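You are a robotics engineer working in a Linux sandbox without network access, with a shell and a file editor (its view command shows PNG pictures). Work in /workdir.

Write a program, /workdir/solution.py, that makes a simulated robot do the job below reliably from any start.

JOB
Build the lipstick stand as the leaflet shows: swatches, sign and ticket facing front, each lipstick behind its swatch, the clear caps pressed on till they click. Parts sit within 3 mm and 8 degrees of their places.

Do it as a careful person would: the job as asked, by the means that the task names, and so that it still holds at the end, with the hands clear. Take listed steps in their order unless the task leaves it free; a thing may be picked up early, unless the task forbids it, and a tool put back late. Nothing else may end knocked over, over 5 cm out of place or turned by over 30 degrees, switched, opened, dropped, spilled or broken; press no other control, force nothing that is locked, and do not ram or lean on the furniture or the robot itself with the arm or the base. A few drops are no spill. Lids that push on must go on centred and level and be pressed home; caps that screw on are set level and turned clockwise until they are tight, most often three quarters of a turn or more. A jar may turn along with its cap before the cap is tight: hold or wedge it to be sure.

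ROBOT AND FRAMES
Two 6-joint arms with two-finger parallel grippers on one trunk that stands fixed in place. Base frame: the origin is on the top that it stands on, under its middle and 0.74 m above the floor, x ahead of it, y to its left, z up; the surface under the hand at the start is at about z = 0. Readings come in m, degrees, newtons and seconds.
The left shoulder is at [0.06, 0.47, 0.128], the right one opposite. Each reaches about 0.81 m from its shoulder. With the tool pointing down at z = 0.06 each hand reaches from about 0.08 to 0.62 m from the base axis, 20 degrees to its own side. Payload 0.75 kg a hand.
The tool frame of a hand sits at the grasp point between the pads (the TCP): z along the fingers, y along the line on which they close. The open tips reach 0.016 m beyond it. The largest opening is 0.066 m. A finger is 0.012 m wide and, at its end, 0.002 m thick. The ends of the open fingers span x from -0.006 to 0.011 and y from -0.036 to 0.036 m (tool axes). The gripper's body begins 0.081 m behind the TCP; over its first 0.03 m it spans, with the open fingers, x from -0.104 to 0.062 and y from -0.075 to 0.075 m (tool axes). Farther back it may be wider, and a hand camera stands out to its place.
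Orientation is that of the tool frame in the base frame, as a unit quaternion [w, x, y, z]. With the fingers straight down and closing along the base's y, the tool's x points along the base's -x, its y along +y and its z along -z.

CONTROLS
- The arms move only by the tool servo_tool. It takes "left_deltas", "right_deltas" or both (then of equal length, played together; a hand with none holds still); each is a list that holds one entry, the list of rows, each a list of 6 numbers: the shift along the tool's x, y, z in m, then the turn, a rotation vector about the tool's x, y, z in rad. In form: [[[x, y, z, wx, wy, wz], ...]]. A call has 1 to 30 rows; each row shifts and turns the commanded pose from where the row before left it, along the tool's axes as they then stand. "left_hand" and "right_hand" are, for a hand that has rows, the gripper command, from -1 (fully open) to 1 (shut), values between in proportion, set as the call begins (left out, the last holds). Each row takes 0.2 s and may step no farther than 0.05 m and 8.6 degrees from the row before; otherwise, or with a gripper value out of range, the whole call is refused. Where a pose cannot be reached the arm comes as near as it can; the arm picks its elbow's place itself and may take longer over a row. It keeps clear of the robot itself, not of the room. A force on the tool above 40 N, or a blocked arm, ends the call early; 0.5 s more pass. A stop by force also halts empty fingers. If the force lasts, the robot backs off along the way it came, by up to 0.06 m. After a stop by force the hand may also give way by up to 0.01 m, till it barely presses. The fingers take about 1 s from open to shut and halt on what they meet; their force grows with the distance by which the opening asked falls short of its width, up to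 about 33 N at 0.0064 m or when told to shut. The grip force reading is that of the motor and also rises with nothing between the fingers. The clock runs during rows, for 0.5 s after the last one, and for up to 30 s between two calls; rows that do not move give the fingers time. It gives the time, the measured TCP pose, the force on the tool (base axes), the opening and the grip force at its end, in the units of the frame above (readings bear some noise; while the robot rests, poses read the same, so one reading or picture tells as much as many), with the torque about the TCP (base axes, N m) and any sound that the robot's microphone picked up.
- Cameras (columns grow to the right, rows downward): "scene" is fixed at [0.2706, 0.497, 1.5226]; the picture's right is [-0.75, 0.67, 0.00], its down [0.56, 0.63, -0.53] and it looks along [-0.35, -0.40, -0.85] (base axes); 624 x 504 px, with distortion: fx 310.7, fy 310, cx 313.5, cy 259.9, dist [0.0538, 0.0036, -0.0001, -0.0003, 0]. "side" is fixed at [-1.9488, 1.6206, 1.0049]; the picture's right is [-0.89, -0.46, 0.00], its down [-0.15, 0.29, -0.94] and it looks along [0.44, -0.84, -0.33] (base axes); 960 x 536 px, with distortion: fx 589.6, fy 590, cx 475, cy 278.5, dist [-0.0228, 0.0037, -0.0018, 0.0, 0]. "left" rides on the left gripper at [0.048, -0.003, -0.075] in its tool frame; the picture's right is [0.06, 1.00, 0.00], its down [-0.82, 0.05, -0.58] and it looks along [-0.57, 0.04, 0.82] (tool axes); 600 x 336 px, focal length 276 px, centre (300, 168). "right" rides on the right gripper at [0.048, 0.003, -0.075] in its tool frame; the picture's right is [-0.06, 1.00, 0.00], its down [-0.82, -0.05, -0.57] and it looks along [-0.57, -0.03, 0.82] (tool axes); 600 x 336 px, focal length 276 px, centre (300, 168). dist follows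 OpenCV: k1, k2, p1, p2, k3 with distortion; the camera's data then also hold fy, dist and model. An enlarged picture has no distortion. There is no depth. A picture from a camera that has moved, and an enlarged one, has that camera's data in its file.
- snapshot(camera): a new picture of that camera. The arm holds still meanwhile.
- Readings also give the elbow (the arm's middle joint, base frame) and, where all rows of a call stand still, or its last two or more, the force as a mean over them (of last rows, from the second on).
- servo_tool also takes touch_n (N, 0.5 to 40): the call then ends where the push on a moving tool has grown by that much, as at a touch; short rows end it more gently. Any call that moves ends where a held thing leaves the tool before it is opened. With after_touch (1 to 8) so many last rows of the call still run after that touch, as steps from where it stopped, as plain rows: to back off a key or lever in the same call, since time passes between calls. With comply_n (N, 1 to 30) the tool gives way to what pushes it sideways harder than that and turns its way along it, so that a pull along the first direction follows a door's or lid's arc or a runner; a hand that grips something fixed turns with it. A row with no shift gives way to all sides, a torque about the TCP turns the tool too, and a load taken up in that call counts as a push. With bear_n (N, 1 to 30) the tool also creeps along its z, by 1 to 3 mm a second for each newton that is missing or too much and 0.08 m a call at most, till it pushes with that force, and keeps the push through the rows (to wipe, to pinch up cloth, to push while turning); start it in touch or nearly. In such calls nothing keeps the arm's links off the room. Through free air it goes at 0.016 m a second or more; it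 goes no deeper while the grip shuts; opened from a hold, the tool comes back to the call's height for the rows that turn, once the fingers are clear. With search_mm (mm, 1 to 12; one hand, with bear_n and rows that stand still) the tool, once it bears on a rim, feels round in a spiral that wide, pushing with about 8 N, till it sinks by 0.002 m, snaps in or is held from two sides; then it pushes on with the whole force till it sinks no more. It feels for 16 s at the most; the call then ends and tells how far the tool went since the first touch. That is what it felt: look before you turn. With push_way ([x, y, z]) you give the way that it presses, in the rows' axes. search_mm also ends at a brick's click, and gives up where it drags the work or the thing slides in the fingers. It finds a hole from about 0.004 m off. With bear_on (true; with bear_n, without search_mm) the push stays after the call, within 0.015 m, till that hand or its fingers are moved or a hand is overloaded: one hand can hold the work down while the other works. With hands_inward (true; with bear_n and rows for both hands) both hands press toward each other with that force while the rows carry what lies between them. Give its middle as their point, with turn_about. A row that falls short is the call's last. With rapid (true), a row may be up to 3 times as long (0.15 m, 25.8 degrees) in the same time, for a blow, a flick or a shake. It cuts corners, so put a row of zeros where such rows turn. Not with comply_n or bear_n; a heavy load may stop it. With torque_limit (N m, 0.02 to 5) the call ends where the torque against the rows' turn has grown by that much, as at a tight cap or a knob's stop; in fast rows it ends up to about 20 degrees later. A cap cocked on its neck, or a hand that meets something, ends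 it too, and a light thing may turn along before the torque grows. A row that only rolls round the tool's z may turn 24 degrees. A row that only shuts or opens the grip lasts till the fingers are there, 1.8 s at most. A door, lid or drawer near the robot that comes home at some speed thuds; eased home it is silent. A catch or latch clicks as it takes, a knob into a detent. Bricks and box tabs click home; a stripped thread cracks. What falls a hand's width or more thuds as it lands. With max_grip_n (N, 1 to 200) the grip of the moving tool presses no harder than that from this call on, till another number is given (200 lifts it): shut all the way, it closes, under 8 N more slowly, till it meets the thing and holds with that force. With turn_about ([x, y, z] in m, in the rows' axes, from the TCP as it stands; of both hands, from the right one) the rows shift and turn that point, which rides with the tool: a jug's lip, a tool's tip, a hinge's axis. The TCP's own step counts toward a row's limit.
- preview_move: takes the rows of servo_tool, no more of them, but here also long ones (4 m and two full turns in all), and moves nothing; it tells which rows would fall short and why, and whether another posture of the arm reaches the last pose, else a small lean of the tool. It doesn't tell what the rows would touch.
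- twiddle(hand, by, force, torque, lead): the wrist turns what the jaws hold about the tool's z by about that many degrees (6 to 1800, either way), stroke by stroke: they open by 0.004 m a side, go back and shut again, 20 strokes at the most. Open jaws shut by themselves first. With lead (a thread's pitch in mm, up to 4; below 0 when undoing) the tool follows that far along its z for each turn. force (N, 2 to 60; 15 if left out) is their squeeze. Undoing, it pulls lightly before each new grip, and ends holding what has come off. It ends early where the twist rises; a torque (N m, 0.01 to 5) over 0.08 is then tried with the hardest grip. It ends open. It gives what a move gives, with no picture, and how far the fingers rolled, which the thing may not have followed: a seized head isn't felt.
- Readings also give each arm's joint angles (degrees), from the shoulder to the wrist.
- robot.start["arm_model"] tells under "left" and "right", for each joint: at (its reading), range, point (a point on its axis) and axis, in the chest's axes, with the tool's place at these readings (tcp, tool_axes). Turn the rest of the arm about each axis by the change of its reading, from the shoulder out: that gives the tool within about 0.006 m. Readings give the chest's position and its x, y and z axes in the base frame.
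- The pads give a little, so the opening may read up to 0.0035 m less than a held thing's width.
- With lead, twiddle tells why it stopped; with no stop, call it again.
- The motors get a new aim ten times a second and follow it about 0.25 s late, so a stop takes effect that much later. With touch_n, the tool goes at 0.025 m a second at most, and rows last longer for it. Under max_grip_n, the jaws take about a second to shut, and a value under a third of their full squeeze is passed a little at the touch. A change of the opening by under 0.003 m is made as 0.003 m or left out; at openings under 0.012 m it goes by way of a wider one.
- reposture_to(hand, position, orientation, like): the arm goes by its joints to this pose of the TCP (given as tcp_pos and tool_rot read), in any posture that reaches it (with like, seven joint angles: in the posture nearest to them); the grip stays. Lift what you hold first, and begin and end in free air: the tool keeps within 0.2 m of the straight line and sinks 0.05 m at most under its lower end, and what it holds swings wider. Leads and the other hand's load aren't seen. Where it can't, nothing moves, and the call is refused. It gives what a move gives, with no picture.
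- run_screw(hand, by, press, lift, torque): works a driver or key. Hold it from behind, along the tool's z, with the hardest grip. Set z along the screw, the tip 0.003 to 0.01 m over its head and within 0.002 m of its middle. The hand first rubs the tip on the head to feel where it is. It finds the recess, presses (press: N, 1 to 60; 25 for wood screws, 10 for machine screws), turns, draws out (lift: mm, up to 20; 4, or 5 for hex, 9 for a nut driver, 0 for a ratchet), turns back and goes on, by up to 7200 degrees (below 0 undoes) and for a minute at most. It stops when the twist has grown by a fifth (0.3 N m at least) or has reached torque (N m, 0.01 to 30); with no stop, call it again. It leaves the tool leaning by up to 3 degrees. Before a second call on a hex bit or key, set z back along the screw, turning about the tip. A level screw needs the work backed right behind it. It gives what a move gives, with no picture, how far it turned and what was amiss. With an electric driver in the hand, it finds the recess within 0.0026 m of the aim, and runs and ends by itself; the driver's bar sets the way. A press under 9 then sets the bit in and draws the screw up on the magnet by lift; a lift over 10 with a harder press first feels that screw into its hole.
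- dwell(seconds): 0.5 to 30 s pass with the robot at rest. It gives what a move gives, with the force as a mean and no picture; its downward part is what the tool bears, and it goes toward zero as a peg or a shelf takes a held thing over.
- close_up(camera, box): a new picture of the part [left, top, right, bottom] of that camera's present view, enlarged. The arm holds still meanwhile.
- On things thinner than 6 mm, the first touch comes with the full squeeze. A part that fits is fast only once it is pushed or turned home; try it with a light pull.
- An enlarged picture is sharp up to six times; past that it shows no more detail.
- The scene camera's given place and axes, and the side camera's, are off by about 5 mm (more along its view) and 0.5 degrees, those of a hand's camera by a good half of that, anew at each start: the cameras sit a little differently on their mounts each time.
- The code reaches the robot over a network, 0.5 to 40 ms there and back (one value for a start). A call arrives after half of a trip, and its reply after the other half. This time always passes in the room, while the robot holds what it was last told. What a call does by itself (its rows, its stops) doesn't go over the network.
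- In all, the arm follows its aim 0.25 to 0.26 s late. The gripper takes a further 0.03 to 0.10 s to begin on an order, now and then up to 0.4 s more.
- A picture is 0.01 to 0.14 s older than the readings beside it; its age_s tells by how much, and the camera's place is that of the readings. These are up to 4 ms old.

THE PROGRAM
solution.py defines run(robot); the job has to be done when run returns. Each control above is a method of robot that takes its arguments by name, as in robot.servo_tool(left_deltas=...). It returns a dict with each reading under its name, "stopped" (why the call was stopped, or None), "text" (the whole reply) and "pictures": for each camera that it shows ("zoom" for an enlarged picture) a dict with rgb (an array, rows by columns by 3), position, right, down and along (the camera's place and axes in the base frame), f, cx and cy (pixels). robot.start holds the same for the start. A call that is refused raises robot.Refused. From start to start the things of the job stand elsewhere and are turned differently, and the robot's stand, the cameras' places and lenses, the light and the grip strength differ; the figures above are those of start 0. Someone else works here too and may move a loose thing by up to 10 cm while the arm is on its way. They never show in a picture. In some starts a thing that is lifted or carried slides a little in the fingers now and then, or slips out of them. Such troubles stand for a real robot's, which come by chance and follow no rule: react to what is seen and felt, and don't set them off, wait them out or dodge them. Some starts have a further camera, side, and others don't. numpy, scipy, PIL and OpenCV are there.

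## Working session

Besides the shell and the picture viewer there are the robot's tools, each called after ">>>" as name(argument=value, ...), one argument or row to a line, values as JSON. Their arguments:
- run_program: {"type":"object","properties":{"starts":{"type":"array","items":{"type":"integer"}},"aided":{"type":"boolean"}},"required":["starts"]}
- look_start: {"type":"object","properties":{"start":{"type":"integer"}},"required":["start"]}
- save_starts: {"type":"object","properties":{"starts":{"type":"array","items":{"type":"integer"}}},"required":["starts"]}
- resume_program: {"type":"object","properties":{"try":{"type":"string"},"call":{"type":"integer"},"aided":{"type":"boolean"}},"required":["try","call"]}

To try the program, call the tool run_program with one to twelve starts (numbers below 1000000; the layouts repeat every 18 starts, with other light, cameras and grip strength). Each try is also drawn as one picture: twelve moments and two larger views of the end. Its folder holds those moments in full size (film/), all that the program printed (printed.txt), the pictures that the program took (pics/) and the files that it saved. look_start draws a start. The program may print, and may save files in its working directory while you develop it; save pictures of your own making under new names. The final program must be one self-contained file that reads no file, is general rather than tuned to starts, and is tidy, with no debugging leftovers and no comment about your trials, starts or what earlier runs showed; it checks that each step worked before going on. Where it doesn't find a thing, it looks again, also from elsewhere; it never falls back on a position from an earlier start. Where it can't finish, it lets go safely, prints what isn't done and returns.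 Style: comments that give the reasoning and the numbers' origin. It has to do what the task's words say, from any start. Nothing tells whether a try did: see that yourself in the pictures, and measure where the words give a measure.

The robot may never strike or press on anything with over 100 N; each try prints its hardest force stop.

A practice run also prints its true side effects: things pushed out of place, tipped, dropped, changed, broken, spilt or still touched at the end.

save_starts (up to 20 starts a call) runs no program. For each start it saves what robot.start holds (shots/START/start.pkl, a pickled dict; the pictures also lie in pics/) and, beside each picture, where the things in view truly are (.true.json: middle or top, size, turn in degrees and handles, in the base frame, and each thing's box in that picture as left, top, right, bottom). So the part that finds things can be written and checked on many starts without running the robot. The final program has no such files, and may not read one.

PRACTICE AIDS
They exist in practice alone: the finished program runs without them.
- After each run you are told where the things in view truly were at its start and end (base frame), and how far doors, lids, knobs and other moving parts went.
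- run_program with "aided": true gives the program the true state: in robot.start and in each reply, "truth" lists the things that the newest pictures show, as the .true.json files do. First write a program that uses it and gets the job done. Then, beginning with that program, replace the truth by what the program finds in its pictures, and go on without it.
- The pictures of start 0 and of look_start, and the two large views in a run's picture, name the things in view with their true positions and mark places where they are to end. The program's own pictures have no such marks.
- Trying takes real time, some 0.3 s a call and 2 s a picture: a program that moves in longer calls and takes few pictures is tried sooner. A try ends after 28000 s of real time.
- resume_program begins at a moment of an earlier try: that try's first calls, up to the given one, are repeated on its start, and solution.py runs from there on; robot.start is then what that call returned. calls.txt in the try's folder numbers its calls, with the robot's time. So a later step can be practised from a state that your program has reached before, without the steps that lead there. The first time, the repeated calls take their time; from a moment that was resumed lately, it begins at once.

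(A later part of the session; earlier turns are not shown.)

```bash
cd /workdir && cat src/d_motion.py
```

```text
# ----------------------------------------------------------------------------------------------
# Moving the arms
# ----------------------------------------------------------------------------------------------
class Stuck(Exception):
    """A step can't be done in the way that was tried."""


class HeldBack(Stuck):
    """The robot ended a move by itself, at the end of its reach or to keep off its own body."""


class Refusal(Stuck):
    """The robot turned a call down, so nothing has moved."""


class Gone(Stuck):
    """A part isn't where it was."""

    def __init__(self, part):
        super().__init__(f"the {part.name} isn't where it was")
        self.part = part


FULLY_OPEN = 0.066
# On its way a hand keeps this far from everything, since it trails its aim by up to a centimetre,
# and this high over the table, where somebody may have moved a lipstick (68 mm).
MARGIN, HEADROOM = 18 * MM, 80 * MM
LEVER = np.radians([0.5, 0.5, 0.4, 0.15, 0.22, 0.12])  # about how far a degree of each joint moves the hand
FOREARM_SHAPE = Shape().cylinder(36, -35, 300)
UPPER_ARM_SHAPE = Shape().cylinder(42, 0, 325).box((0, 90), (-35, 35), (270, 330))
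PARK = {"left": pose((0.30, 0.45, 0.27), DOWN), "right": pose((0.33, -0.45, 0.29), DOWN)}


class Arm(Tool):
    """Takes a tool to true poses. A joint stops short of its aim by a sag under the arm's weight and
    by a play that friction leaves toward the side it came from; both are learnt as it moves."""
    # Measured in free air, in degrees: sag and added play for each kg m, and the play without load.
    SAG, DRAG = np.array([0, 1.15, 0.9, 5.0, 7.0, 0]), np.array([0, 0.95, 0.85, 0, 0, 0])
    PLAY = np.array([0.17, 0.03, 0.05, 0.13, 0.22, 0.16])
    # Every move also misses its aim at random, by about 0.4 mm and 0.08 degrees; per joint that is:
    JITTER = np.array([0.07, 0.12, 0.2, 0.12, 0.17, 0.14])
    GIVE = np.array([1.0, 0.22, 0.25, 0.8, 0.8, 3.0])  # degrees for each N m; 1.4 N a mm at the hand
    JOINT_SETS = np.array(list(itertools.product((False, True), repeat=6))[1:])

    def __init__(self, cell, hand):
        super().__init__(cell.filter, hand, cell.robot.start)
        self.cell, self.held, self.held_width, self.trail = cell, None, 0.0, []
        self.lag = np.tile([0.0, 1.0, 1.0], (6, 1))  # for each joint an offset, and shares of sag and play
        self.lag_doubt = np.tile(np.diag([0.1, 0.2, 0.2]) ** 2, (6, 1, 1))
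        self.lose_track()

    @property
    def other(self):
        return next(arm for arm in self.cell.arms if arm is not self)

    def holds(self):
        """The fingers shut further as soon as a part is out of them."""
        return self.held is not None and self.width > 0.6 * self.held_width

    # -- clearance -----------------------------------------------------------------------------
    def solids(self):
        Rs, points, _ = links(self.stand.local, self.true_joints())
        return [(self, hand_shape(self.width), self.pose()), (self, FOREARM_SHAPE, pose(points[2], Rs[2])),
                (self, UPPER_ARM_SHAPE, pose(points[1], Rs[1]))]

    def clearance(self, Q, width=None, load=None, ignore=()):
        """For a stack of postures: the gap to everything else, and the height over the table.
        The load is given by points in the tool frame; left out, it is the held part."""
        if load is None:
            load = place(self.held.local, self.held.shape.skin) if self.held else np.zeros((0, 3))
        Rs, joints, tcp = links(self.stand.local, self.true_joints(Q))
        fine = np.vstack([finger_points(self.width if width is None else width), load])
        forearm = [joints[2] + Rs[2][..., 2] * along for along in np.linspace(0, FOREARM, 9)]
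        upper_arm = [joints[1] + Rs[1][..., 2] * along for along in (0.22, 0.26, UPPER_ARM)]
        points = np.concatenate([place(pose(tcp, Rs[5]), np.vstack([fine, HAND_BALLS[:, :3]])),
                                 np.stack(forearm + upper_arm, 1)], 1)
        radii = np.r_[np.zeros(len(fine)), HAND_BALLS[:, 3] + 4 * MM, [0.038] * 9, [0.027] * 3]
        gaps, lows, highs = np.full(len(Q), 0.05), points.min(1) - 0.07, points.max(1) + 0.07
        for _, shape, M in self.cell.solids(self, self.held or self, *ignore):
            corners, (low, high) = place(M, shape.corners), shape.bounds
            rows = np.flatnonzero(((corners.min(0) < highs) & (corners.max(0) > lows)).all(1))
            local = place(inv(M), points[rows])
            beyond = np.maximum(np.maximum(low - local, local - high), 0)
            row, column = np.nonzero(np.sqrt(dot(beyond, beyond)) <= np.maximum(gaps[rows, None], 0) + radii)
            np.minimum.at(gaps, rows[row], shape.distance(local[row, column]) - radii[column])
        return gaps, (points[..., 2] - radii).min(1)

    def route(self, goal):
        """The shortest free chain of straight joint moves over a few sampled postures, or None.
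        The margins shrink toward the two ends to what these have themselves."""
        ends = np.array([self.q, goal])
        tools, (end_gaps, end_heights) = self.pose(ends), self.clearance(ends)
        least_room = min(joint_room(ends).min(), 0) - 1

        def free(Q):
            M = self.pose(Q)[:, None]
            away = (norm((M - tools)[..., :3, 3] * [1, 1, 0.3], axis=-1)
                    + 0.05 * norm((M - tools)[..., :3, :3], axis=(-1, -2)))
            gaps, heights = self.clearance(Q)
            return ((gaps >= np.minimum(MARGIN, (end_gaps - 2 * MM + 0.3 * away).min(1)))
                    & (heights >= np.minimum(HEADROOM, (end_heights - 2 * MM + 0.6 * away).min(1)))
                    & (joint_room(Q) > least_room))

        steps = np.array([0.02, 0.04, 0.07, 0.11, 0.16, 0.22])
        backed = [M @ pose(-np.outer(steps[:4], UP)) for M in tools]
        lifted = self.joints_for(np.vstack([*backed, *(raised(M, steps) for M in tools)]))
        drawn = (np.linspace(*lifted[[-8, -2]], 120)
                 + self.cell.rng.standard_normal((120, 6)) * [20, 14, 18, 20, 20, 30])
        nodes = np.vstack([ends, lifted[free(lifted)], drawn[free(drawn)][:40]])
        costs = norm((nodes[:, None] - nodes) * LEVER, axis=-1) + 0.03
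        tested = set()
        while len(tested) < 250:
            before = dijkstra(costs, indices=0, return_predecessors=True)[1]
            if before[1] < 0:
                break
            chain = [1]
            while chain[0]:
                chain.insert(0, before[chain[0]])
            for a, b in zip(chain, chain[1:]):
                if (a, b) not in tested:
                    tested.add((a, b))
                    if not free(np.linspace(nodes[a], nodes[b], int(costs[a, b] / 0.01))).all():
                        costs[a, b] = costs[b, a] = 0
                        break
            else:
                return nodes[chain]
        return None

    # -- commands ------------------------------------------------------------------------------
    def lag_terms(self, q, side):
        moments = weight_moments(q)
        return np.c_[np.ones(6), self.SAG * moments, side * (self.PLAY + self.DRAG * np.abs(moments))]

    def aim_for(self, q, side=0):
        """The aim that brings each joint to q, moving to that side; with no side, that keeps it there."""
        return q + (self.lag_terms(q, side) * self.lag).sum(1)

    def lose_track(self):
        """Rows count from the robot's own aim, which isn't told at the start or after a stop."""
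        self.command, self.tracked = forward(SHOULDER[self.hand], self.q), False
        self.lag_doubt[:, 0, 0] += self.JITTER ** 2 * 9

    def regain_track(self):
        """Sets the aim outright, a little over where the hand is, once that is in free air."""
        if self.tracked or self.cell.rack and min(self.clearance(self.q[None])) < 0.015:
            return
        command = raised(forward(SHOULDER[self.hand], self.aim_for(self.q)), 5 * MM)
        quaternion = np.roll(Rotation.from_matrix(command[:3, :3]).as_quat(), 1)
        with contextlib.suppress(Refusal):
            reply = self.cell.call("reposture_to", hand=self.hand, position=command[:3, 3].tolist(),
                                   orientation=quaternion.tolist(), like=self.cell.reply[self.hand + "_joint angles"])
            self.command, self.tracked = command, True
            self.check(reply)

    def bend_elbow(self):
        """An elbow that starts at or past its stretch (11 degrees) would follow rows to the wrong side,
        up to its stop. An arc up and down again at full stretch swings it over to the right one."""
        for _ in range(3):
            start = self.q
            if self.cell.reply[self.hand + "_joint angles"][3] > 19:
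                return
            for rise, elbow in ((12, 11.5), (6, 11.5), (2, 22), (2, 40)):
                goal = start + np.array([rise, (elbow - start[2]) / 2]) @ [[0, -1, 0, 0, 1, 0], [0, -1, 2, 0, -1, 0]]
                with contextlib.suppress(HeldBack):
                    self.play_aims(np.linspace(inverse(SHOULDER[self.hand], self.command), goal, 6)[1:])

    def check(self, reply):
        """Raises unless a move ran to its end with the part still in the fingers."""
        if reply["stopped"] or "out of reach" in reply["text"]:
            self.lose_track()
            self.other.tracked = False
            if reply["stopped"]:
                raise Stuck(f"the {self.hand} arm was {reply['stopped']}")
            raise HeldBack(f"the {self.hand} arm fell short")
        if self.held and not self.holds():
            raise Stuck(f"the {self.held.name} slipped out of the fingers")

    def off_foot(self, M, distance):
        """That pose, shifted level and away from the arm's foot."""
        return pose(distance * unit((M - self.stand.local)[:3, 3] * [1, 1, 0])) @ M

    def may(self, M):
        """Asks the robot whether it would let the tool go to a true pose, and 3 mm nearer to its foot."""
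        nearer = self.off_foot(M, -3 * MM)
        way = np.linspace(self.q, self.joints_for(raised(M, 0.08)), 6)[1:]
        targets = [self.command, *forward(SHOULDER[self.hand], [*way, self.aim_for(self.joints_for(nearer))])]
        rows = [step_of(inv(a) @ b).tolist() for a, b in zip(targets, targets[1:])]
        text = self.cell.call("preview_move", **{self.hand + "_deltas": [rows]})["text"]
        return not re.search(rf"row [\d, ]*{len(rows)} .*robot's body", text)

    def play_aims(self, aims):
        """Sends the joints' aims as rows, none over 48 mm or 8.3 degrees (the limits are 50 and 8.6)."""
        rows = []
        for aim in aims:
            target = forward(SHOULDER[self.hand], aim)
            step = step_of(inv(self.command) @ target)
            count = int(max(norm(step[:3]) / 0.048, np.degrees(norm(step[3:])) / 8.3)) + 1
            for left in range(count, 0, -1):
                row = step_of(inv(self.command) @ target) / left
                rows.append(row.tolist())
                self.command = self.command @ nudge(row)
        try:
            for k in range(0, len(rows), 30):
                self.check(self.cell.call("servo_tool", **{self.hand + "_deltas": [rows[k:k + 30]]}))
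        except Refusal:
            self.lose_track()
            raise

    def follow(self, postures, free=True, primed=False):
        """Goes through postures, aiming each joint beyond them by its lag. Primed, it first takes up
        the play, so that all joints start together. Only free air teaches anything about the lag."""
        start, q, side, aims = self.q, self.q, np.zeros(6), []
        for posture in postures:
            moving = np.abs(posture - q) > 0.2 * self.JITTER
            side, q = np.where(moving, np.sign(posture - q), side), np.where(moving, posture, q)
            if primed and not aims:
                aims.append(self.aim_for(start, 0.8 * side))
            aims.append(self.aim_for(q, side))
        self.play_aims(aims)
        self.lag_doubt[:, 0, 0] += (self.JITTER * (0.15 + 2 * norm((q - start) * LEVER))) ** 2
        miss = norm((self.pose(q) - self.pose())[:3, 3])  # as a rule 1 to 4 mm
        self.tracked &= miss < 8 * MM
        if miss > 25 * MM:
            self.lose_track()
            raise Stuck(f"the {self.hand} arm didn't get to where it was sent")
        if free:
            self.learn_lag(side, np.abs(self.q - start) > 0.3 * self.JITTER)

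    def learn_lag(self, side, moved):
        h = self.lag_terms(self.q, side)
        Ph = np.einsum("jab,jb->ja", self.lag_doubt, h)
        surprise = inverse(SHOULDER[self.hand], self.command) - self.aim_for(self.q, side)
        variance = np.maximum((Ph * h).sum(1) + self.JITTER ** 2, (surprise / 3) ** 2)
        gain = Ph * (moved * (side != 0) / variance)[:, None]
        self.lag = self.lag + gain * surprise[:, None]
        self.lag_doubt = self.lag_doubt - gain[:, :, None] * Ph[:, None]

    def travel_to_any(self, goals):
        """Goes round all that is known to the first of a few postures that has a free way, if one has."""
        for goal in goals[:6]:
            self.regain_track()
            chain = self.route(goal)
            if chain is not None:
                with contextlib.suppress(HeldBack):
                    self.follow_chain(chain)
                    return True
        return False

    def reach(self, goal):
        """Seeks a way to a posture anew, backing out along the last way for as long as it finds none."""
        trail = list(self.trail)
        while not self.travel_to_any([goal] * 3):
            if not (trail and self.travel_to_any([trail.pop()])):
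                return False
        return True

    def travel(self, goal):
        """Goes to a posture, the other arm making way if it has to."""
        if not self.travel_to_any([goal]):
            if not self.other.held:
                self.other.park()
            if not self.reach(goal):
                raise Stuck(f"the {self.hand} arm finds no free way")

    def follow_chain(self, chain):
        postures, self.trail = [], chain[:-1]
        for a, b in zip(chain, chain[1:]):  # each leg eases in and out, so that no corner is cut
            count = int(norm((b - a) * LEVER) / 0.03) + 2
            postures += [a + (b - a) * (1 - np.cos(np.pi * k / count)) / 2 for k in range(1, count + 1)]
        self.follow(postures)

    def park(self):
        goal = self.joints_for(PARK[self.hand])
        return np.abs(goal - self.q).max() < 5 or self.reach(goal)

    def claim(self, tools):
        """Sends the other arm away if it is in the way of those poses."""
        Q = self.joints_for(np.array(tools))
        if self.clearance(Q, ignore=[None, *self.cell.parts])[0].min() < MARGIN and not self.other.park():
            raise Stuck(f"the {self.other.hand} arm can't make way")

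    def slide(self, M, free=True, pace=10 * MM):
        """Goes to a true pose in a straight line, at that pace for each row."""
        start = self.pose()
        step = step_of(inv(start) @ M)
        count = int(max(norm(step[:3]), 0.15 * norm(step[3:])) / pace) + 1
        self.follow([self.joints_for(start @ nudge(step * k / count)) for k in range(1, count + 1)], free, True)

    def retreat(self, M):
        """Slides out of a tight spot. At the bound that the robot keeps round its own body every short
        row falls short, but one long row gets clear."""
        try:
            self.slide(M, free=False, pace=5 * MM)
        except HeldBack:
            self.follow([self.joints_for(self.off_foot(M, 6 * MM))], free=False)

    def lower(self, step):
        """Goes down by a step; False if something bears the hand before it is half way."""
        level = self.pose()[2, 3]
        self.slide(raised(self.pose(), -step), free=False, pace=2.5 * MM)
        return self.pose()[2, 3] < level - step / 2

    def swung(self, q, point, height):
        """That posture with a point of the tool brought to a height by the shoulder alone. Friction
        holds the other joints meanwhile, so this is the one move that has next to no jitter sideways."""
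        at = place(self.pose(q), [point])
        rate = point_motion(joint_twists(self.stand.local, self.true_joints(q)), at)[0, 2, 1]
        return q + np.eye(6)[1] * (height - at[0, 2]) / rate

    def settle(self, goal, points, tolerance, free=True):
        """Corrects till points of the tool would pass within the tolerance of where the goal has them,
        on a swing of the shoulder. Each time only those joints move that gain more than they jitter."""
        M, J = self.pose(goal), joint_twists(self.stand.local, self.true_joints(goal))
        V = point_motion(J, place(M, points))
        sideways = V[:, :2] - V[:, :2, 1, None] * (V[:, 2] / V[:, 2, 1, None])[:, None]
        A = np.vstack([sideways.reshape(-1, 6) / tolerance, V[:, 2] / (1.2 * MM), J[3:] / np.radians(1)])
        chosen = A * self.JOINT_SETS[:, None]
        jitter = ((chosen @ np.linalg.solve(J, twists(M) * spread(0.4, 0.08))) ** 2).sum((1, 2))
        for k in range(12 if free else 6):
            miss = A @ (goal - self.q)
            if np.abs(miss).max() < 1 + 0.06 * k:
                break
            steps = np.linalg.pinv(chosen) @ miss
            self.follow([self.q + steps[np.argmin(((miss - steps @ A.T) ** 2).sum(1) + 0.2 * jitter)]], free)

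    def press(self, point, newtons, until=lambda: False):
        """Pushes a point of the tool straight down with each of those forces in turn, till a test holds.
        Pushed harder, the arm would bend aside; each stage corrects for what the last one showed."""
        J = joint_twists(self.stand.local, self.true_joints())
        rise = point_motion(J, place(self.pose(), [point]))[0, 2]
        goal, trim, upward = self.q, np.zeros(6), np.linalg.solve(J, np.r_[UP, 0, 0, 0])
        for torques in np.outer(newtons, -np.degrees(rise)):
            if until():
                break
            self.play_aims([self.aim_for(goal, 0.7 * np.tanh(torques / 0.2)) + self.GIVE * torques + trim] * 2)
            goal = goal + upward * (rise @ (self.q - goal))
            trim = trim + 0.6 * (goal - self.q)

    def grip(self, width):
        """Opens to that width, or shuts; the command runs from 1 (shut) to -1 (fully open)."""
        command = 1 - 2 * min(width, FULLY_OPEN) / FULLY_OPEN
        self.cell.call("servo_tool", **{self.hand + "_deltas": [[[0.0] * 6]], self.hand + "_hand": command})

    def clear_view(self):
        """Opens the fingers wide, if they have the room, so that they hide less from the camera."""
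        if self.width < FULLY_OPEN - 3 * MM and self.clearance(self.q[None], FULLY_OPEN)[0] > 8 * MM:
            self.grip(FULLY_OPEN)

    def viewpoints(self, centres, distances, elevations, count=4000):
        """Random free postures that have one of the centres in the picture's half without fingers."""
        draw = functools.partial(self.cell.rng.uniform, size=count)
        level = np.array([[0.0, 0, 1], [1, 0, 0], [0, 1, 0]])  # looking along x; the picture is upside down
        R = turn(2, draw(0, 360)) @ turn(1, draw(*elevations)) @ level @ turn(2, draw(-25, 25))
        eyes = self.cell.rng.choice(np.atleast_2d(centres), count) - R[..., 2] * draw(*distances)[:, None]
        tools = pose(eyes, R @ turn(0, draw(-20, -8))) @ inv(self.camera.local)
        Q = self.joints_for(tools)
        Q = Q[joint_room(Q) > 4][:400]
        gaps, heights = self.clearance(Q)
        return Q[(gaps > MARGIN + 4 * MM) & (heights > HEADROOM)]
```

```bash
cd /workdir && cat src/e_cell.py; sed -n 1,200p src/f_find.py
```

```text
# ----------------------------------------------------------------------------------------------
# The work cell: both arms, the parts and what stands around them
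# ----------------------------------------------------------------------------------------------
def fixtures():
    """What never moves, roomily: the walls ahead and to the right, the shop's things to the left of
    the work, the mast that leans back between the arms, and their feet."""
    foot = Shape().cylinder(108, 0, 25).cylinder(75, 0, 190)
    return [(None, Shape().box((690, 900), (-900, 900), (0, 900)), pose()),
            (None, Shape().box((-900, 900), (-900, -575), (0, 900)), pose()),
            (None, Shape().box((170, 700), (440, 900), (0, 70)).box((440, 700), (460, 900), (0, 280)), pose()),
            (None, Shape().cylinder(62, 0, 125), pose()),
            (None, Shape().cylinder(40, 0, 700), pose((0, 0, 0.08), turn(1, -12))),
            *((None, foot, pose((*SHOULDER[hand][:2, 3], 0))) for hand in HANDS)]


GUARD = Shape().cylinder(119, 0, 100).cylinder(95, 0, 195)  # about how far the robot keeps a hand off a foot
LEAFLET = Shape().box((0, 60), (-480, 50), (0, 335))  # from its foot up; it leans back by over 30 degrees
UNEXPLORED = Shape().box((0, 600), (-560, 440), (0, 150))  # the racked panels stand 128 high
# How a part may have moved unseen: a scale for the move, a swing in the fingers (degrees), a handicap.
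GUESSES = [(0, 0, 0), (1, 0, 0.07), (3, 0, 0.14), *((3, swing, 0.25) for swing in (25, -25, 50, -50, 75, -75))]


class Cell:
    def __init__(self, robot):
        self.robot, self.rng = robot, np.random.default_rng(0)
        self.reply = {key: value for key, value in robot.start.items() if key != "pictures"}
        self.filter, self.parts, self.fixtures = Filter(), [], fixtures()
        self.leaflet_foot, self.rack = 0.44, None
        self.clicked = False  # whether a click was heard since the last part was taken
        self.arms = [Arm(self, hand) for hand in HANDS]

    def call(self, control, **arguments):
        try:
            reply = getattr(self.robot, control)(**arguments)
        except self.robot.Refused as reason:
            raise Refusal(f"the robot refused {control}: {reason}") from reason
        self.clicked |= bool(re.search("heard:.*(snap|click)", reply["text"]))
        if "left_tcp_pos" in reply:
            self.reply = {key: value for key, value in reply.items() if key != "pictures"}
            for arm in self.arms:
                arm.note(tool_reading(reply, arm.hand))
                arm.width = reply[arm.hand + "_width"]
        return reply

    def part_solids(self):
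        return [(part, part.shape, part.pose()) for part in self.parts]

    def leaflet(self, foot):
        return None, LEAFLET, pose((foot, 0, 0), turn(1, 30))

    def solids(self, *without):
        """All that an arm has to keep off, but for what those owners have."""
        solids = self.fixtures + [self.leaflet(self.leaflet_foot), (None, self.rack or UNEXPLORED, pose())]
        solids += [(GUARD, GUARD, pose((*SHOULDER[hand][:2, 3], 0))) for hand in HANDS]
        solids += self.part_solids() + [s for arm in self.arms if arm not in without for s in arm.solids()]
        return [s for s in solids if s[0] not in without]

    def picture(self, arm, points=None, wander=0.0):
        """A picture of that hand's camera. Given points, it is enlarged to them, but only so far
        that what may lie off by the wander stays within the reach of an EdgeFit."""
        wide, box = Picture(arm.lens, arm), None
        if points is not None:
            pixels = np.clip(wide.project(points), 0, wide.size)
            blur = wide.f * wander / norm(points - wide.pose()[:3, 3], axis=1).min()
            share = max(((np.ptp(pixels, axis=0) + 16 + 6 * blur) / wide.size).max(), blur / 14, 1 / 4)
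            if share < 0.85:
                half = share * wide.size / 2
                middle = np.clip((pixels.min(0) + pixels.max(0)) / 2, half, wide.size - half)
                box = np.rint(np.r_[middle - half, middle + half]).astype(int).tolist()
        reply = self.call("close_up", camera=arm.hand, box=box) if box else self.call("snapshot", camera=arm.hand)
        data = reply["pictures"]["zoom" if box else arm.hand]
        arm.note(camera_reading(data) @ inv(arm.mount))
        return Picture(data, arm, arm.other.solids())

    def fit(self, picture, frame, least=0.5):
        fit = EdgeFit(picture, frame, self.part_solids())
        fit.passed = fit.run(least)
        if frame is picture.tool:
            picture.mask_fingers()
        return fit

    def track(self, picture, part, guesses=GUESSES):
        """Fits a part that has most likely stayed, but may have moved. A wider guess has to fit
        better by its handicap, and by more where little is seen, since a few edges fit anywhere."""
        before, best = self.filter.save(), None
        for scale, swing, handicap in guesses:
            if best:
                handicap *= np.sqrt(max(1, 100 / (best[1].weight + 1)))
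                if best[0] > 0.97 - handicap or not best[1].seen or swing and part.parent not in self.arms:
                    break
            self.filter.restore(before)
            if swing:
                pivot = pose(PINCH, turn(1, swing)) @ pose(-PINCH)
                part.local = pivot @ part.local
            self.unsettle(part, scale)
            fit = self.fit(picture, part, min(0.5 + handicap, 0.85))
            if not best or fit.passed and fit.support - handicap > best[0]:
                best = (fit.passed * (fit.support - handicap), fit, self.filter.save())
        _, fit, after = best
        self.filter.restore(after if fit.passed else before)
        part.missed = not fit.passed if fit.weight > 20 or fit.passed else part.missed
        return fit

    def examine(self, arm, parts, points):
        """Fits those parts, in that order, to one picture of the points; returns those that were made
        out. The dark plinth shows few edges; it hasn't moved if what stands on it hasn't."""
        wander = max(doubt(self.filter.between(part, arm.camera), points) for part in parts)
        picture = self.picture(arm, points, wander + MM)
        riders = [part for part in self.parts if part.parent is parts[0] and part not in parts]
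        made_out = set()
        if sum(fit.weight for fit in (self.fit(picture, part, 0.8) for part in riders) if fit.passed) > 40:
            self.track(picture, parts[0], GUESSES[:1])
            made_out, parts = {parts[0]}, parts[1:]
        return made_out | {part for part in parts if self.track(picture, part).passed}

    def unsettle(self, part, scale):
        """Allows for an unseen move: about the fingertips that hold a part, over the table, or both
        in its seat and along with the plinth."""
        if part.parent in self.arms:
            part.loosen(scale * spread((2, 0.5, 2), (1, 4, 1.5)), part.parent.pose() @ pose(PINCH))
        elif part.parent is None:
            part.loosen(scale * spread((2, 2, 0), (0, 0, 1.5)), pose(part.pose()[:3, 3]))
        else:
            part.loosen(scale * spread(0.7, 1.2))
            self.unsettle(part.parent, scale / 3)

    def promise(self, arm, Q, part, focus):
        """The information on a part's pose that each posture's picture of the focus would give."""
        cameras, wide = arm.pose(Q) @ arm.camera.local, Picture(arm.lens, arm)
        M, edges, eyes = part.pose(), part.shape.edges[::2], cameras[:, None, :3, 3]
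        points, facing, crease = part.shape.seen_from(place(inv(M), eyes), edges)
        points, centre = place(M, points), focus.mean(0)
        seen = facing & wide.shows(wide.project(points, cameras))
        seen &= norm(points - centre, axis=-1) < norm(focus - centre, axis=1).max() + 15 * MM
        seen &= in_sight(eyes, points, edges, part, self.part_solids() + arm.other.solids())
        across = unit(np.cross(points - eyes, edges[:, TANGENT] @ M[:3, :3].T))
        J = np.concatenate([across, np.cross(points, across)], -1)
        numbers = edges[:, NUMBER].astype(int)
        error = (0.15 * MM + 0.3 * norm(points - eyes, axis=-1) / (2 * wide.f)) * np.where(crease, 4, 1)
        return np.einsum("nk,nki,nkj->nij", seen / error ** 2 / (np.bincount(numbers)[numbers] + 2), J, J)

    def best_views(self, arm, part, against, points, focus, tried):
        """The postures whose pictures would tell more of how a part's points stand against another
        frame, the best first. Directions that were tried count less, as their errors would only recur."""
        centre = focus.mean(0)
        extent = norm(focus - centre, axis=1).max()
        Q = arm.viewpoints(centre, (0.11 + 0.6 * extent, 0.24 + 1.2 * extent), (12, 70))
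        Q = np.vstack([Q[:150], arm.q])
        A = twists(pose(centre))
        loose, arm_alone = (inv(A * spread(*s) ** 2 @ A.T) for s in ((20, 10), (0.7, 0.25)))
        host = self.promise(arm, Q, against, focus) if isinstance(against, Part) else 0
        view = inv(self.promise(arm, Q, part, focus) + loose) + inv(host + arm_alone)
        known = self.filter.between(part, against) + A * spread(0.3, 0.2) ** 2 @ A.T
        left = doubt(inv(inv(known) + inv(view)), points) / doubt(known, points)
        cost = np.log(left) + 0.2 * norm((Q - arm.q) * LEVER, axis=1)
        sights = unit((arm.pose(Q) @ arm.camera.local)[:, :3, 3] - centre)
        for eye in tried:
            cost += 0.5 * np.exp(-(norm(sights - unit(eye - centre), axis=1) / 0.5) ** 2)
        return Q[left < 0.9][np.argsort(cost[left < 0.9])]
# ----------------------------------------------------------------------------------------------
# Finding the parts
# ----------------------------------------------------------------------------------------------
WORK_AREA = np.array([(0.0, -0.54), (0.50, 0.38)])  # the table within reach of the hands
MIDDLE = np.array([(0.17, -0.14), (0.41, 0.14)])  # where both hands reach, and so where the plinth has to be


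def spots(area, pitch):
    """A grid of points on the table."""
    return np.stack(np.meshgrid(*(np.arange(*ends, pitch) for ends in area.T), 0), -1).reshape(-1, 3)


def lying(shape):
    """A round part on its side, with its middle over the origin."""
    radius, _, height = shape.bounds[1]
    return pose(radius * UP, turn(0, 90)) @ pose(-height / 2 * UP)


def flat_patch(xs, y, zs):
    """Points on a face that looks to the front, and their normals."""
    points = MM * np.array([(x, y, z) for x in np.linspace(*xs, 15) for z in np.linspace(*zs, 3)])
    return points, np.tile([0.0, -1, 0], (len(points), 1))


def round_patch(radius, zs):
    normals = np.tile(turn(2, np.arange(0, 360, 20))[:, :, 0], (3, 1))
    return MM * (radius * normals + np.outer(np.repeat(np.linspace(*zs, 3), 18), UP)), normals


def disc_patch(z, normal):
    points = MM * np.array(list(itertools.product((-4, 0, 4), (-4, 0, 4), [z])))
    return points, np.tile(normal, (len(points), 1))


class Stock:
    """A kind of part as it comes: how many, how it may rest (a pose and a range of headings for
    each way), the patches that tell its colours, the range of their tint (how far their log colour
    is from the table's), and the face that is printed on one side only."""

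    def __init__(self, name, shape, count, rests, patches=(), tint=None, face=None, racked=False):
        self.name, self.shape, self.count, self.rests = name, shape, count, rests
        self.patches, self.tint, self.face, self.racked = patches, tint, face, racked


HALF_TURN, FULL_TURN, ROUND = (-180, 0), (-180, 180), (0, 1)
END_FOR_END = pose(CAP.bounds[1] * UP, turn(0, 180))  # of a cap
# Large parts come first: they are the surest, and each one found corrects the arms' errors further.
STOCK = [Stock("plinth", PLINTH, 1, [(pose(), HALF_TURN)]),
         Stock("bar", BAR, 2, [(pose(), HALF_TURN)], face=flat_patch((-70, 70), -19, (6, 10)),
               patches=[flat_patch((x - 11, x + 11), -19, (6, 10)) for x in (-HOLE_PITCH, 0, HOLE_PITCH)]),
         Stock("sign", SIGN, 1, [(pose(4 * MM * UP), HALF_TURN)], face=flat_patch((-60, 60), -1.5, (45, 65)),
               racked=True),
         Stock("panel", PANEL, 2, [(pose(RACK_TOP * MM * UP), FULL_TURN)], racked=True),
         Stock("ticket", TICKET, 1, [(pose(8 * MM * UP), HALF_TURN)], face=flat_patch((-26, 26), -1.5, (22, 28)),
               racked=True),
         Stock("cup", CUP, 2, [(pose(), ROUND), (lying(CUP), FULL_TURN)], [round_patch(17.8, (12, 32))]),
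         # These two have much the same outline, but the palest lipstick's tint is 1.2 and a cap's 0.4.
         Stock("lipstick", LIPSTICK, 6, [(pose(), ROUND), (lying(LIPSTICK), FULL_TURN)],
               [round_patch(10, (10, 22))], tint=(0.8, 9)),
         Stock("cap", CAP, 6, [(pose(), ROUND), (lying(CAP), FULL_TURN)], [round_patch(10, (10, 30))], tint=(0, 0.8))]


def votes(picture, shape, edges, poses, blur):
    """For each of many poses: how much of those edges runs with the picture's grain, and how much
    of them is in view. Poses farther off than 0.55 m show too small to count."""
    seen_as = (inv(picture.pose()) @ poses).astype(np.float32)
    middles = seen_as[:, :3, :3] @ np.mean(shape.bounds, 0) + seen_as[:, :3, 3]
    pixels = picture.project(middles, np.eye(4))
    near = np.flatnonzero((np.abs(pixels - picture.size / 2) < picture.size / 2 + 10).all(1)
                          & (dot(middles, middles) < 0.55 ** 2))
    result, edges = np.zeros((2, len(poses))), edges.astype(np.float32)
    for start in range(0, len(near), 2000):
        chunk = near[start:start + 2000]
        M = seen_as[chunk]
        eyes = -M[:, None, :3, 3] @ M[:, :3, :3]
        points, facing, crease = shape.seen_from(eyes, edges)
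        Y, T = place(M, points), edges[:, TANGENT] @ np.swapaxes(M[:, :3, :3], 1, 2)
        slopes = Y[..., :2] / np.maximum(Y[..., 2:], 0.01)
        x, y = np.moveaxis(T[..., :2] - slopes * T[..., 2:], -1, 0)
        cos, sin, free = np.moveaxis(picture.lookup(picture.grain(blur), picture.f * slopes + picture.centre), -1, 0)
        weight = free * facing * np.where(crease, 0.3, 1) * shape.breadth(eyes)
        agreement = (cos * (y * y - x * x) - 2 * sin * x * y) / (x * x + y * y + 1e-9)
        result[:, chunk] = (weight * agreement).mean(1), weight.mean(1)
    return result


class Finder(Cell):
    def __init__(self, robot):
        super().__init__(robot)
        self.kit = [Part(self.filter, stock) for stock in STOCK for _ in range(stock.count)]
        self.plinth = self.kit[0]

    @property
    def missing(self):
        return [part for part in self.kit if part not in self.parts]

    def loose(self, shape=None):
        """The parts that are known to wait on the table or in the rack."""
        return [part for part in self.parts if part.parent is None and shape in (None, part.shape)]

    def free_arms(self, point):
        return sorted((arm for arm in self.arms if not arm.held), key=lambda arm: norm(arm.stand.local[:3, 3] - point))

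    # -- looking round -------------------------------------------------------------------------
    def in_view(self, arm, Q, points, part=None):
        """Which points each posture's picture would show, and the way from each to the camera."""
        cameras, wide = arm.pose(Q) @ arm.camera.local, Picture(arm.lens, arm)
        eyes = cameras[:, None, :3, 3]
        seen = wide.shows(wide.project(points, cameras))
        for owner, shape, M in self.part_solids() + self.fixtures:
            if owner is not (part or self):
                seen &= ~shape.hides(place(inv(M), eyes), place(inv(M), points), 0)
        return seen, eyes - points

    def coverage(self, arm, Q, points):
        """How well each posture's picture would show what stands on each point: fully up to 0.35 m away."""
        (foot, sights), (top, _) = (self.in_view(arm, Q, points + height * MM * UP) for height in (24, 50))
        return (foot & top) * np.clip((0.52 - norm(sights, axis=-1)) / 0.17, 0, 1)

    def sweep(self, arm, area, times, before=(), most=6):
        """Takes pictures, each from another side, till what the arm can see of an area has mostly
        been seen that many times."""
        points = spots(area, 0.03)
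        points = points[(norm(points - arm.stand.local[:3, 3], axis=1) < 0.68) & (self.room(points) > 0)]
        taken = list(before)
        arm.clear_view()
        for _ in range(most * (len(points) > 0)):
            seen = sum((self.coverage(picture.tool, picture.q[None], points)[0] for picture in taken), 0 * points[:, 0])
            need = np.maximum(times - seen, 0)
            Q = arm.viewpoints(points, (0.24, 0.34), (40, 80))
            if not len(Q) or need.mean() < 0.12 * times:
                return
            gain = self.coverage(arm, Q, points) @ need ** 1.5
            eyes = (arm.pose(Q) @ arm.camera.local)[:, :3, 3]
            for picture in taken:
                gain *= 1 - 0.7 * np.exp(-(norm(eyes - picture.pose()[:3, 3], axis=1) / 0.12) ** 2)
            if not arm.travel_to_any(Q[np.argsort(-gain / (1 + 0.4 * norm((Q - arm.q) * LEVER, axis=1)))]):
                return
            taken.append(self.picture(arm))
            yield taken[-1]

    def floor(self, points):
        """The height at which a part would come to lie over points of the table. At first all stand on that."""
        heights = np.zeros(len(points))
        if self.rack and self.plinth in self.parts:
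            for shape, M in ((self.rack, pose()), (PLINTH, self.plinth.pose())):
                heights[shape.distance(place(inv(M), points + 10 * MM * UP)) < 0] = shape.bounds[1][2]
        return heights

    def room(self, points):
        """How far a part over points of the table would be from all that is known to stand there."""
        solids = [solid for solid in self.part_solids() if solid[0].parent in (None, *self.parts)]
        solids += self.fixtures + [self.leaflet(0.48)]
        points = points + np.outer(self.floor(points) + 10 * MM, UP)
        return np.min([shape.distance(place(inv(M), points)) for _, shape, M in solids], 0)

    # -- recognising ---------------------------------------------------------------------------
    def candidates(self, stock, rest, headings, pictures, area):
        """The likeliest poses of a part in an area, with their scores. All places and headings are
        tried with a few edge samples against blurred pictures, and the best ever more closely."""
        shape, size = stock.shape, np.ptp(stock.shape.bounds, axis=0).max()
        edges = self.rng.permutation(shape.edges[place(rest, shape.edges[:, POINT])[:, 2] > stock.racked * 0.0185 - MM])
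        pitch = 4 * MM + size / 40
        swing = np.degrees(2.2 * pitch / size) if headings != ROUND else 1

        def poses(trials):
            points = trials * [1, 1, 0]
            return raised(pose(points, turn(2, trials[:, 2])) @ rest, self.floor(points) * (not stock.racked))

        def scores(trials, blur, samples):
            M = poses(trials)
            agreement, shown = sum(votes(picture, shape, edges[:samples], M, blur) for picture in pictures)
            return agreement / (shown + 0.5)  # which favours what several pictures show

        grid = spots(area, pitch)
        grid = grid[self.room(grid) > 5 * MM]
        if not len(grid):
            return []
        trials = np.array([grid + angle * UP for angle in np.arange(*headings, swing)])
        rough = np.ravel([scores(layer, 600 * pitch, 16) for layer in trials])
        trials = trials.reshape(-1, 3)[np.argsort(-rough)[:len(rough) // 30 + 50]]
        trials, peaks = trials[np.argsort(-scores(trials, 600 * pitch, 60))], []
        while len(trials) and len(peaks) < 12 + 2 * stock.count:
            peaks.append(trials[0])
            trials = trials[(np.abs(trials - trials[0]) > 2.5 * np.array([pitch, pitch, swing])).any(1)]
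        for share in (0.6, 0.35, 0.2):
            trials = np.array(peaks)[:, None] + self.rng.standard_normal((40, 3)) * share * [pitch, pitch, swing]
            fine = scores(trials.reshape(-1, 3), 2.5, 120).reshape(len(peaks), -1)
            peaks = trials[np.arange(len(peaks)), fine.argmax(1)]
        return sorted(zip(fine.max(1), poses(peaks)), key=lambda found: -found[0])

    def showing(self, part, pictures):
        """The pictures that show a part, those with most of its outline first."""
        amounts = [EdgeFit(picture, part, self.part_solids()).weight / norm((picture.pose() - part.pose())[:3, 3])
                   for picture in pictures]
        return [pictures[k] for k in np.argsort(amounts)[::-1][:8] if amounts[k] > 40]

    def verify(self, part, pictures):
        """Fits a part to the pictures in turn; the share of its outline in view that lies on edges."""
        fits = [self.fit(picture, part) for picture in pictures]
```

```bash
cd /workdir && sed -n 201,400p src/f_find.py
```

```text
        return np.average([fit.support for fit in fits], weights=[fit.weight + 1 for fit in fits])

    def find(self, stock, pictures, area):
        """Looks in the pictures for the missing parts of a kind."""
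        for rest, headings in stock.rests:
            wanted = [part for part in self.missing if part.stock is stock]
            for score, M in self.candidates(stock, rest, headings, pictures, area) if wanted else ():
                middle = place(M, np.mean(stock.shape.bounds, 0)[None]) * [1, 1, 0]
                if wanted and score > 0.15 and self.room(middle) > 5 * MM and self.try_at(wanted[0], M, pictures):
                    wanted.pop(0)

    def suppose(self, part, M):
        """Starts a part's estimate at a pose. Only what is racked, or lies, may be aslant."""
        part.put(M, spread(1, 1.5) * (part.stock.racked or lean(M) > 45))
        part.loosen(spread((3, 3, 0.05), (0.02, 0.02, 1.5)) * (4 if part is self.plinth else 1), pose(M[:3, 3]))
        part.sunk = RACK_TOP * MM if part.stock.racked else -1.0

    def trial(self, part, pictures):
        """Verifies a part, if two or more pictures show it in its tint. The first fit may lock on to
        the wrong one of two like edges, so a middling result is tried in other orders."""
        part.pictures = pictures = self.showing(part, pictures)
        start, results, tint = self.filter.save(), [], part.stock.tint
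        if len(pictures) < 2 or tint and not tint[0] < norm(self.colour(part, part.stock.patches[0])) < tint[1]:
            return 0
        for first in range(min(len(pictures), 3)):
            self.filter.restore(start)
            results.append((self.verify(part, pictures[first:] + pictures[:first]), self.filter.save()))
            if not 0.4 < results[-1][0] < 0.85:
                break
        support, after = max(results, key=lambda result: result[0])
        self.filter.restore(after)
        return support

    def look_closer(self, part, pictures):
        """An enlarged picture of a part from a side that those pictures lack, if a hand gets there."""
        corners, tried = place(part.pose(), part.shape.corners), [picture.pose()[:3, 3] for picture in pictures]
        for arm in self.free_arms(corners[0]):
            if arm.travel_to_any(self.best_views(arm, part, arm.stand, corners, corners, tried)):
                return self.picture(arm, corners, 3 * MM)
        return None

    def try_at(self, part, M, pictures):
        """Takes a part as found at a pose if the pictures bear that out. Chance can match up to 0.85
        of an outline in them, so short of that it also has to hold in a new picture, where chance
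        stays under 0.6. A clear cap's faint outline may do little better than that."""
        before = self.filter.save()
        self.parts.append(part)
        self.suppose(part, M)
        support = self.trial(part, pictures)
        if 0.55 < support < 0.87 and part is not self.plinth:
            M, pictures = part.pose(), part.pictures
            self.filter.restore(before)
            self.suppose(part, M)
            closer, before = self.look_closer(part, pictures), self.filter.save()
            self.verify(part, pictures)
            self.unsettle(part, 0.5)
            part.pictures = pictures + [closer] * bool(closer)
            fit = closer and self.fit(closer, part, 0.58 if part.shape.clear else 0.64)
            support *= fit.passed if fit and fit.weight > 40 else support > 0.65
        if support <= 0.55:
            self.filter.restore(before)
            self.parts.remove(part)
        return support > 0.55

    def take_stock(self, area, pictures=(), rounds=3):
        """Looks over an area, strikes off the parts that aren't where they were and seeks all that
        are missing. While some still are, it looks again from other sides, then everywhere."""
        pictures = list(pictures)
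        for k in range(rounds):
            fresh = []
            for arm in self.free_arms(np.r_[area.mean(0), 0]):
                for picture in self.sweep(arm, area, 3 + 1.5 * k, pictures + fresh):
                    fresh.append(picture)
                    self.fit(picture, self.plinth)
                arm.park()
            for part in self.loose():
                views = self.showing(part, fresh)
                if len(views) > 1 and self.verify(part, views) < 0.4:
                    self.strike_off(part)
            pictures += fresh
            for stock in STOCK:
                if not self.rack and all(part.shape in (CUP, LIPSTICK, CAP) for part in self.missing):
                    self.locate_rack()
                self.find(stock, pictures, area)
            if not self.missing:
                return
            area = WORK_AREA if k else np.clip(area + [[-0.1], [0.1]], *WORK_AREA)

    def strike_off(self, part):
        self.parts.remove(part)
        part.colours = None

    def seek(self, part):
        """Looks for a part round its last place; somebody may have moved it by 0.1 m, or it fell."""
        reach = 0.11 + np.ptp(part.shape.bounds, axis=0).max() / 3
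        around = part.pose()[:2, 3] + np.array([[-reach], [reach]])
        if part in self.parts:
            self.strike_off(part)
        self.take_stock(np.clip(around, *WORK_AREA))

    def survey(self):
        """Learns the arms' errors from their own fingers and from the plinth, then finds the rest."""
        for arm in self.arms:
            arm.bend_elbow()
            arm.regain_track()
        for arm in self.arms:
            arm.park()
            for width in (24 * MM, FULLY_OPEN):
                arm.grip(width)
                self.fit(self.picture(arm), arm, 0.4)
        pictures = []
        for arm in self.arms + self.arms:
            if self.plinth in self.missing or all(picture.tool is not arm for picture in pictures):
                fresh = list(self.sweep(arm, MIDDLE, 3, most=3))
                arm.park()
                if self.plinth in self.missing:
                    self.find(STOCK[0], fresh, MIDDLE)
                else:
                    self.verify(self.plinth, fresh)
                pictures += fresh * (self.plinth in self.parts)
        if self.plinth in self.missing:
            raise Stuck("the plinth is nowhere to be seen")
        self.take_stock(WORK_AREA, pictures)
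        self.locate_rack()

    def locate_rack(self):
        """With the rack and the leaflet placed, nothing unknown is taller than a lipstick, so the
        hands may come lower from then on."""
        # The leaflet stands behind the bars, which are 38 mm wide.
        self.leaflet_foot = max([self.leaflet_foot] + [bar.pose()[0, 3] + 35 * MM for bar in self.loose(BAR)])
        racked = [place(part.pose(), part.shape.corners)[:, :2] / MM for part in self.parts if part.stock.racked]
        if not racked:
            raise Stuck("the rack is nowhere to be seen")
        self.rack = Shape().box(*np.c_[np.vstack(racked).min(0) - 25, np.vstack(racked).max(0) + 25], (0, RACK_TOP))

    # -- colours -------------------------------------------------------------------------------
    def clarity(self, arm, Q, part, patch):
        """How well each posture's picture would show each point of a patch: 1 is head on from 0.3 m."""
        M = part.pose()
        seen, sights = self.in_view(arm, Q, place(M, patch[0]), part)
        return seen * np.maximum(dot(unit(sights), patch[1] @ M[:3, :3].T), 0) ** 2 * 0.09 / dot(sights, sights)

    def shades(self, part, patch):
        """A patch's log colours in the part's pictures, against the table's; their weights; and how
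        much the pictures show of it, in the units of clarity."""
        points, pictures = place(part.pose(), patch[0]), part.pictures
        colours = [(p.lookup(p.rgb, p.project(points)[None])[0] + 8) / (p.white + 8) for p in pictures]
        weights = np.vstack([self.clarity(p.tool, p.q[None], part, patch) for p in pictures]) + 1e-9
        return np.log(np.vstack(colours)), weights.ravel(), weights.max(1).sum()

    def colour(self, part, patch):
        colours, weights, _ = self.shades(part, patch)
        return np.quantile(colours, 0.5, axis=0, weights=weights, method="inverted_cdf")

    def study(self, part, patch, elevations):
        """Where a part's pictures so far show too little of a patch, a hand goes to look at it."""
        for arm in self.free_arms(part.pose()[:3, 3]):
            if self.shades(part, patch)[2] < 0.5:
                Q = arm.viewpoints(place(part.pose(), patch[0]).mean(0), (0.17, 0.28), elevations)
                if len(Q) and arm.travel_to_any(Q[np.argsort(-self.clarity(arm, Q, part, patch).sum(1))]):
                    picture = self.picture(arm)
                    if self.track(picture, part).passed:
                        part.pictures = [*part.pictures, picture]

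    def tell_ends(self, cap):
        """Seen aslant through its wall, a lying cap is as blue at its top as in its middle. At its
        mouth the far wall is missing, and the log of blue over red is lower by 0.032."""
        evidence, cap.toppled = 0, True
        for side in (1, -1):
            patches = [disc_patch(21.5 + along, -side * UP) for along in (20 * side, 0)]
            self.study(cap, patches[0], (40, 60))
            (end, weights, _), (middle, _, _) = (self.shades(cap, patch) for patch in patches)
            evidence += side * weights @ np.tanh((end - middle) @ (-1, 0, 1) / 0.016 + 1)
        if evidence < 0:
            cap.hand_to(None, END_FOR_END)

    def read(self, part):
        """Settles which side of a part is its front, or which end its top, and reads its colours."""
        if part.stock.face is not None:
            back = pose(R=turn(2, 180))
            sides = [self.shades(part, [place(M, values) for values in part.stock.face]) for M in (pose(), back)]
            near, far = (np.cov(colours.T, aweights=weights).trace() for colours, weights, _ in sides)
            if min(shown for _, _, shown in sides) > 0.2 and far > 4 * near:  # print varies; a blank face doesn't
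                part.hand_to(None, back)
        if part.shape is CAP and lean(part.pose()) > 45:
            self.tell_ends(part)
        for patch in part.stock.patches:
            self.study(part, patch, (25, 55))
        part.colours = np.array([self.colour(part, patch) for patch in part.stock.patches])
```

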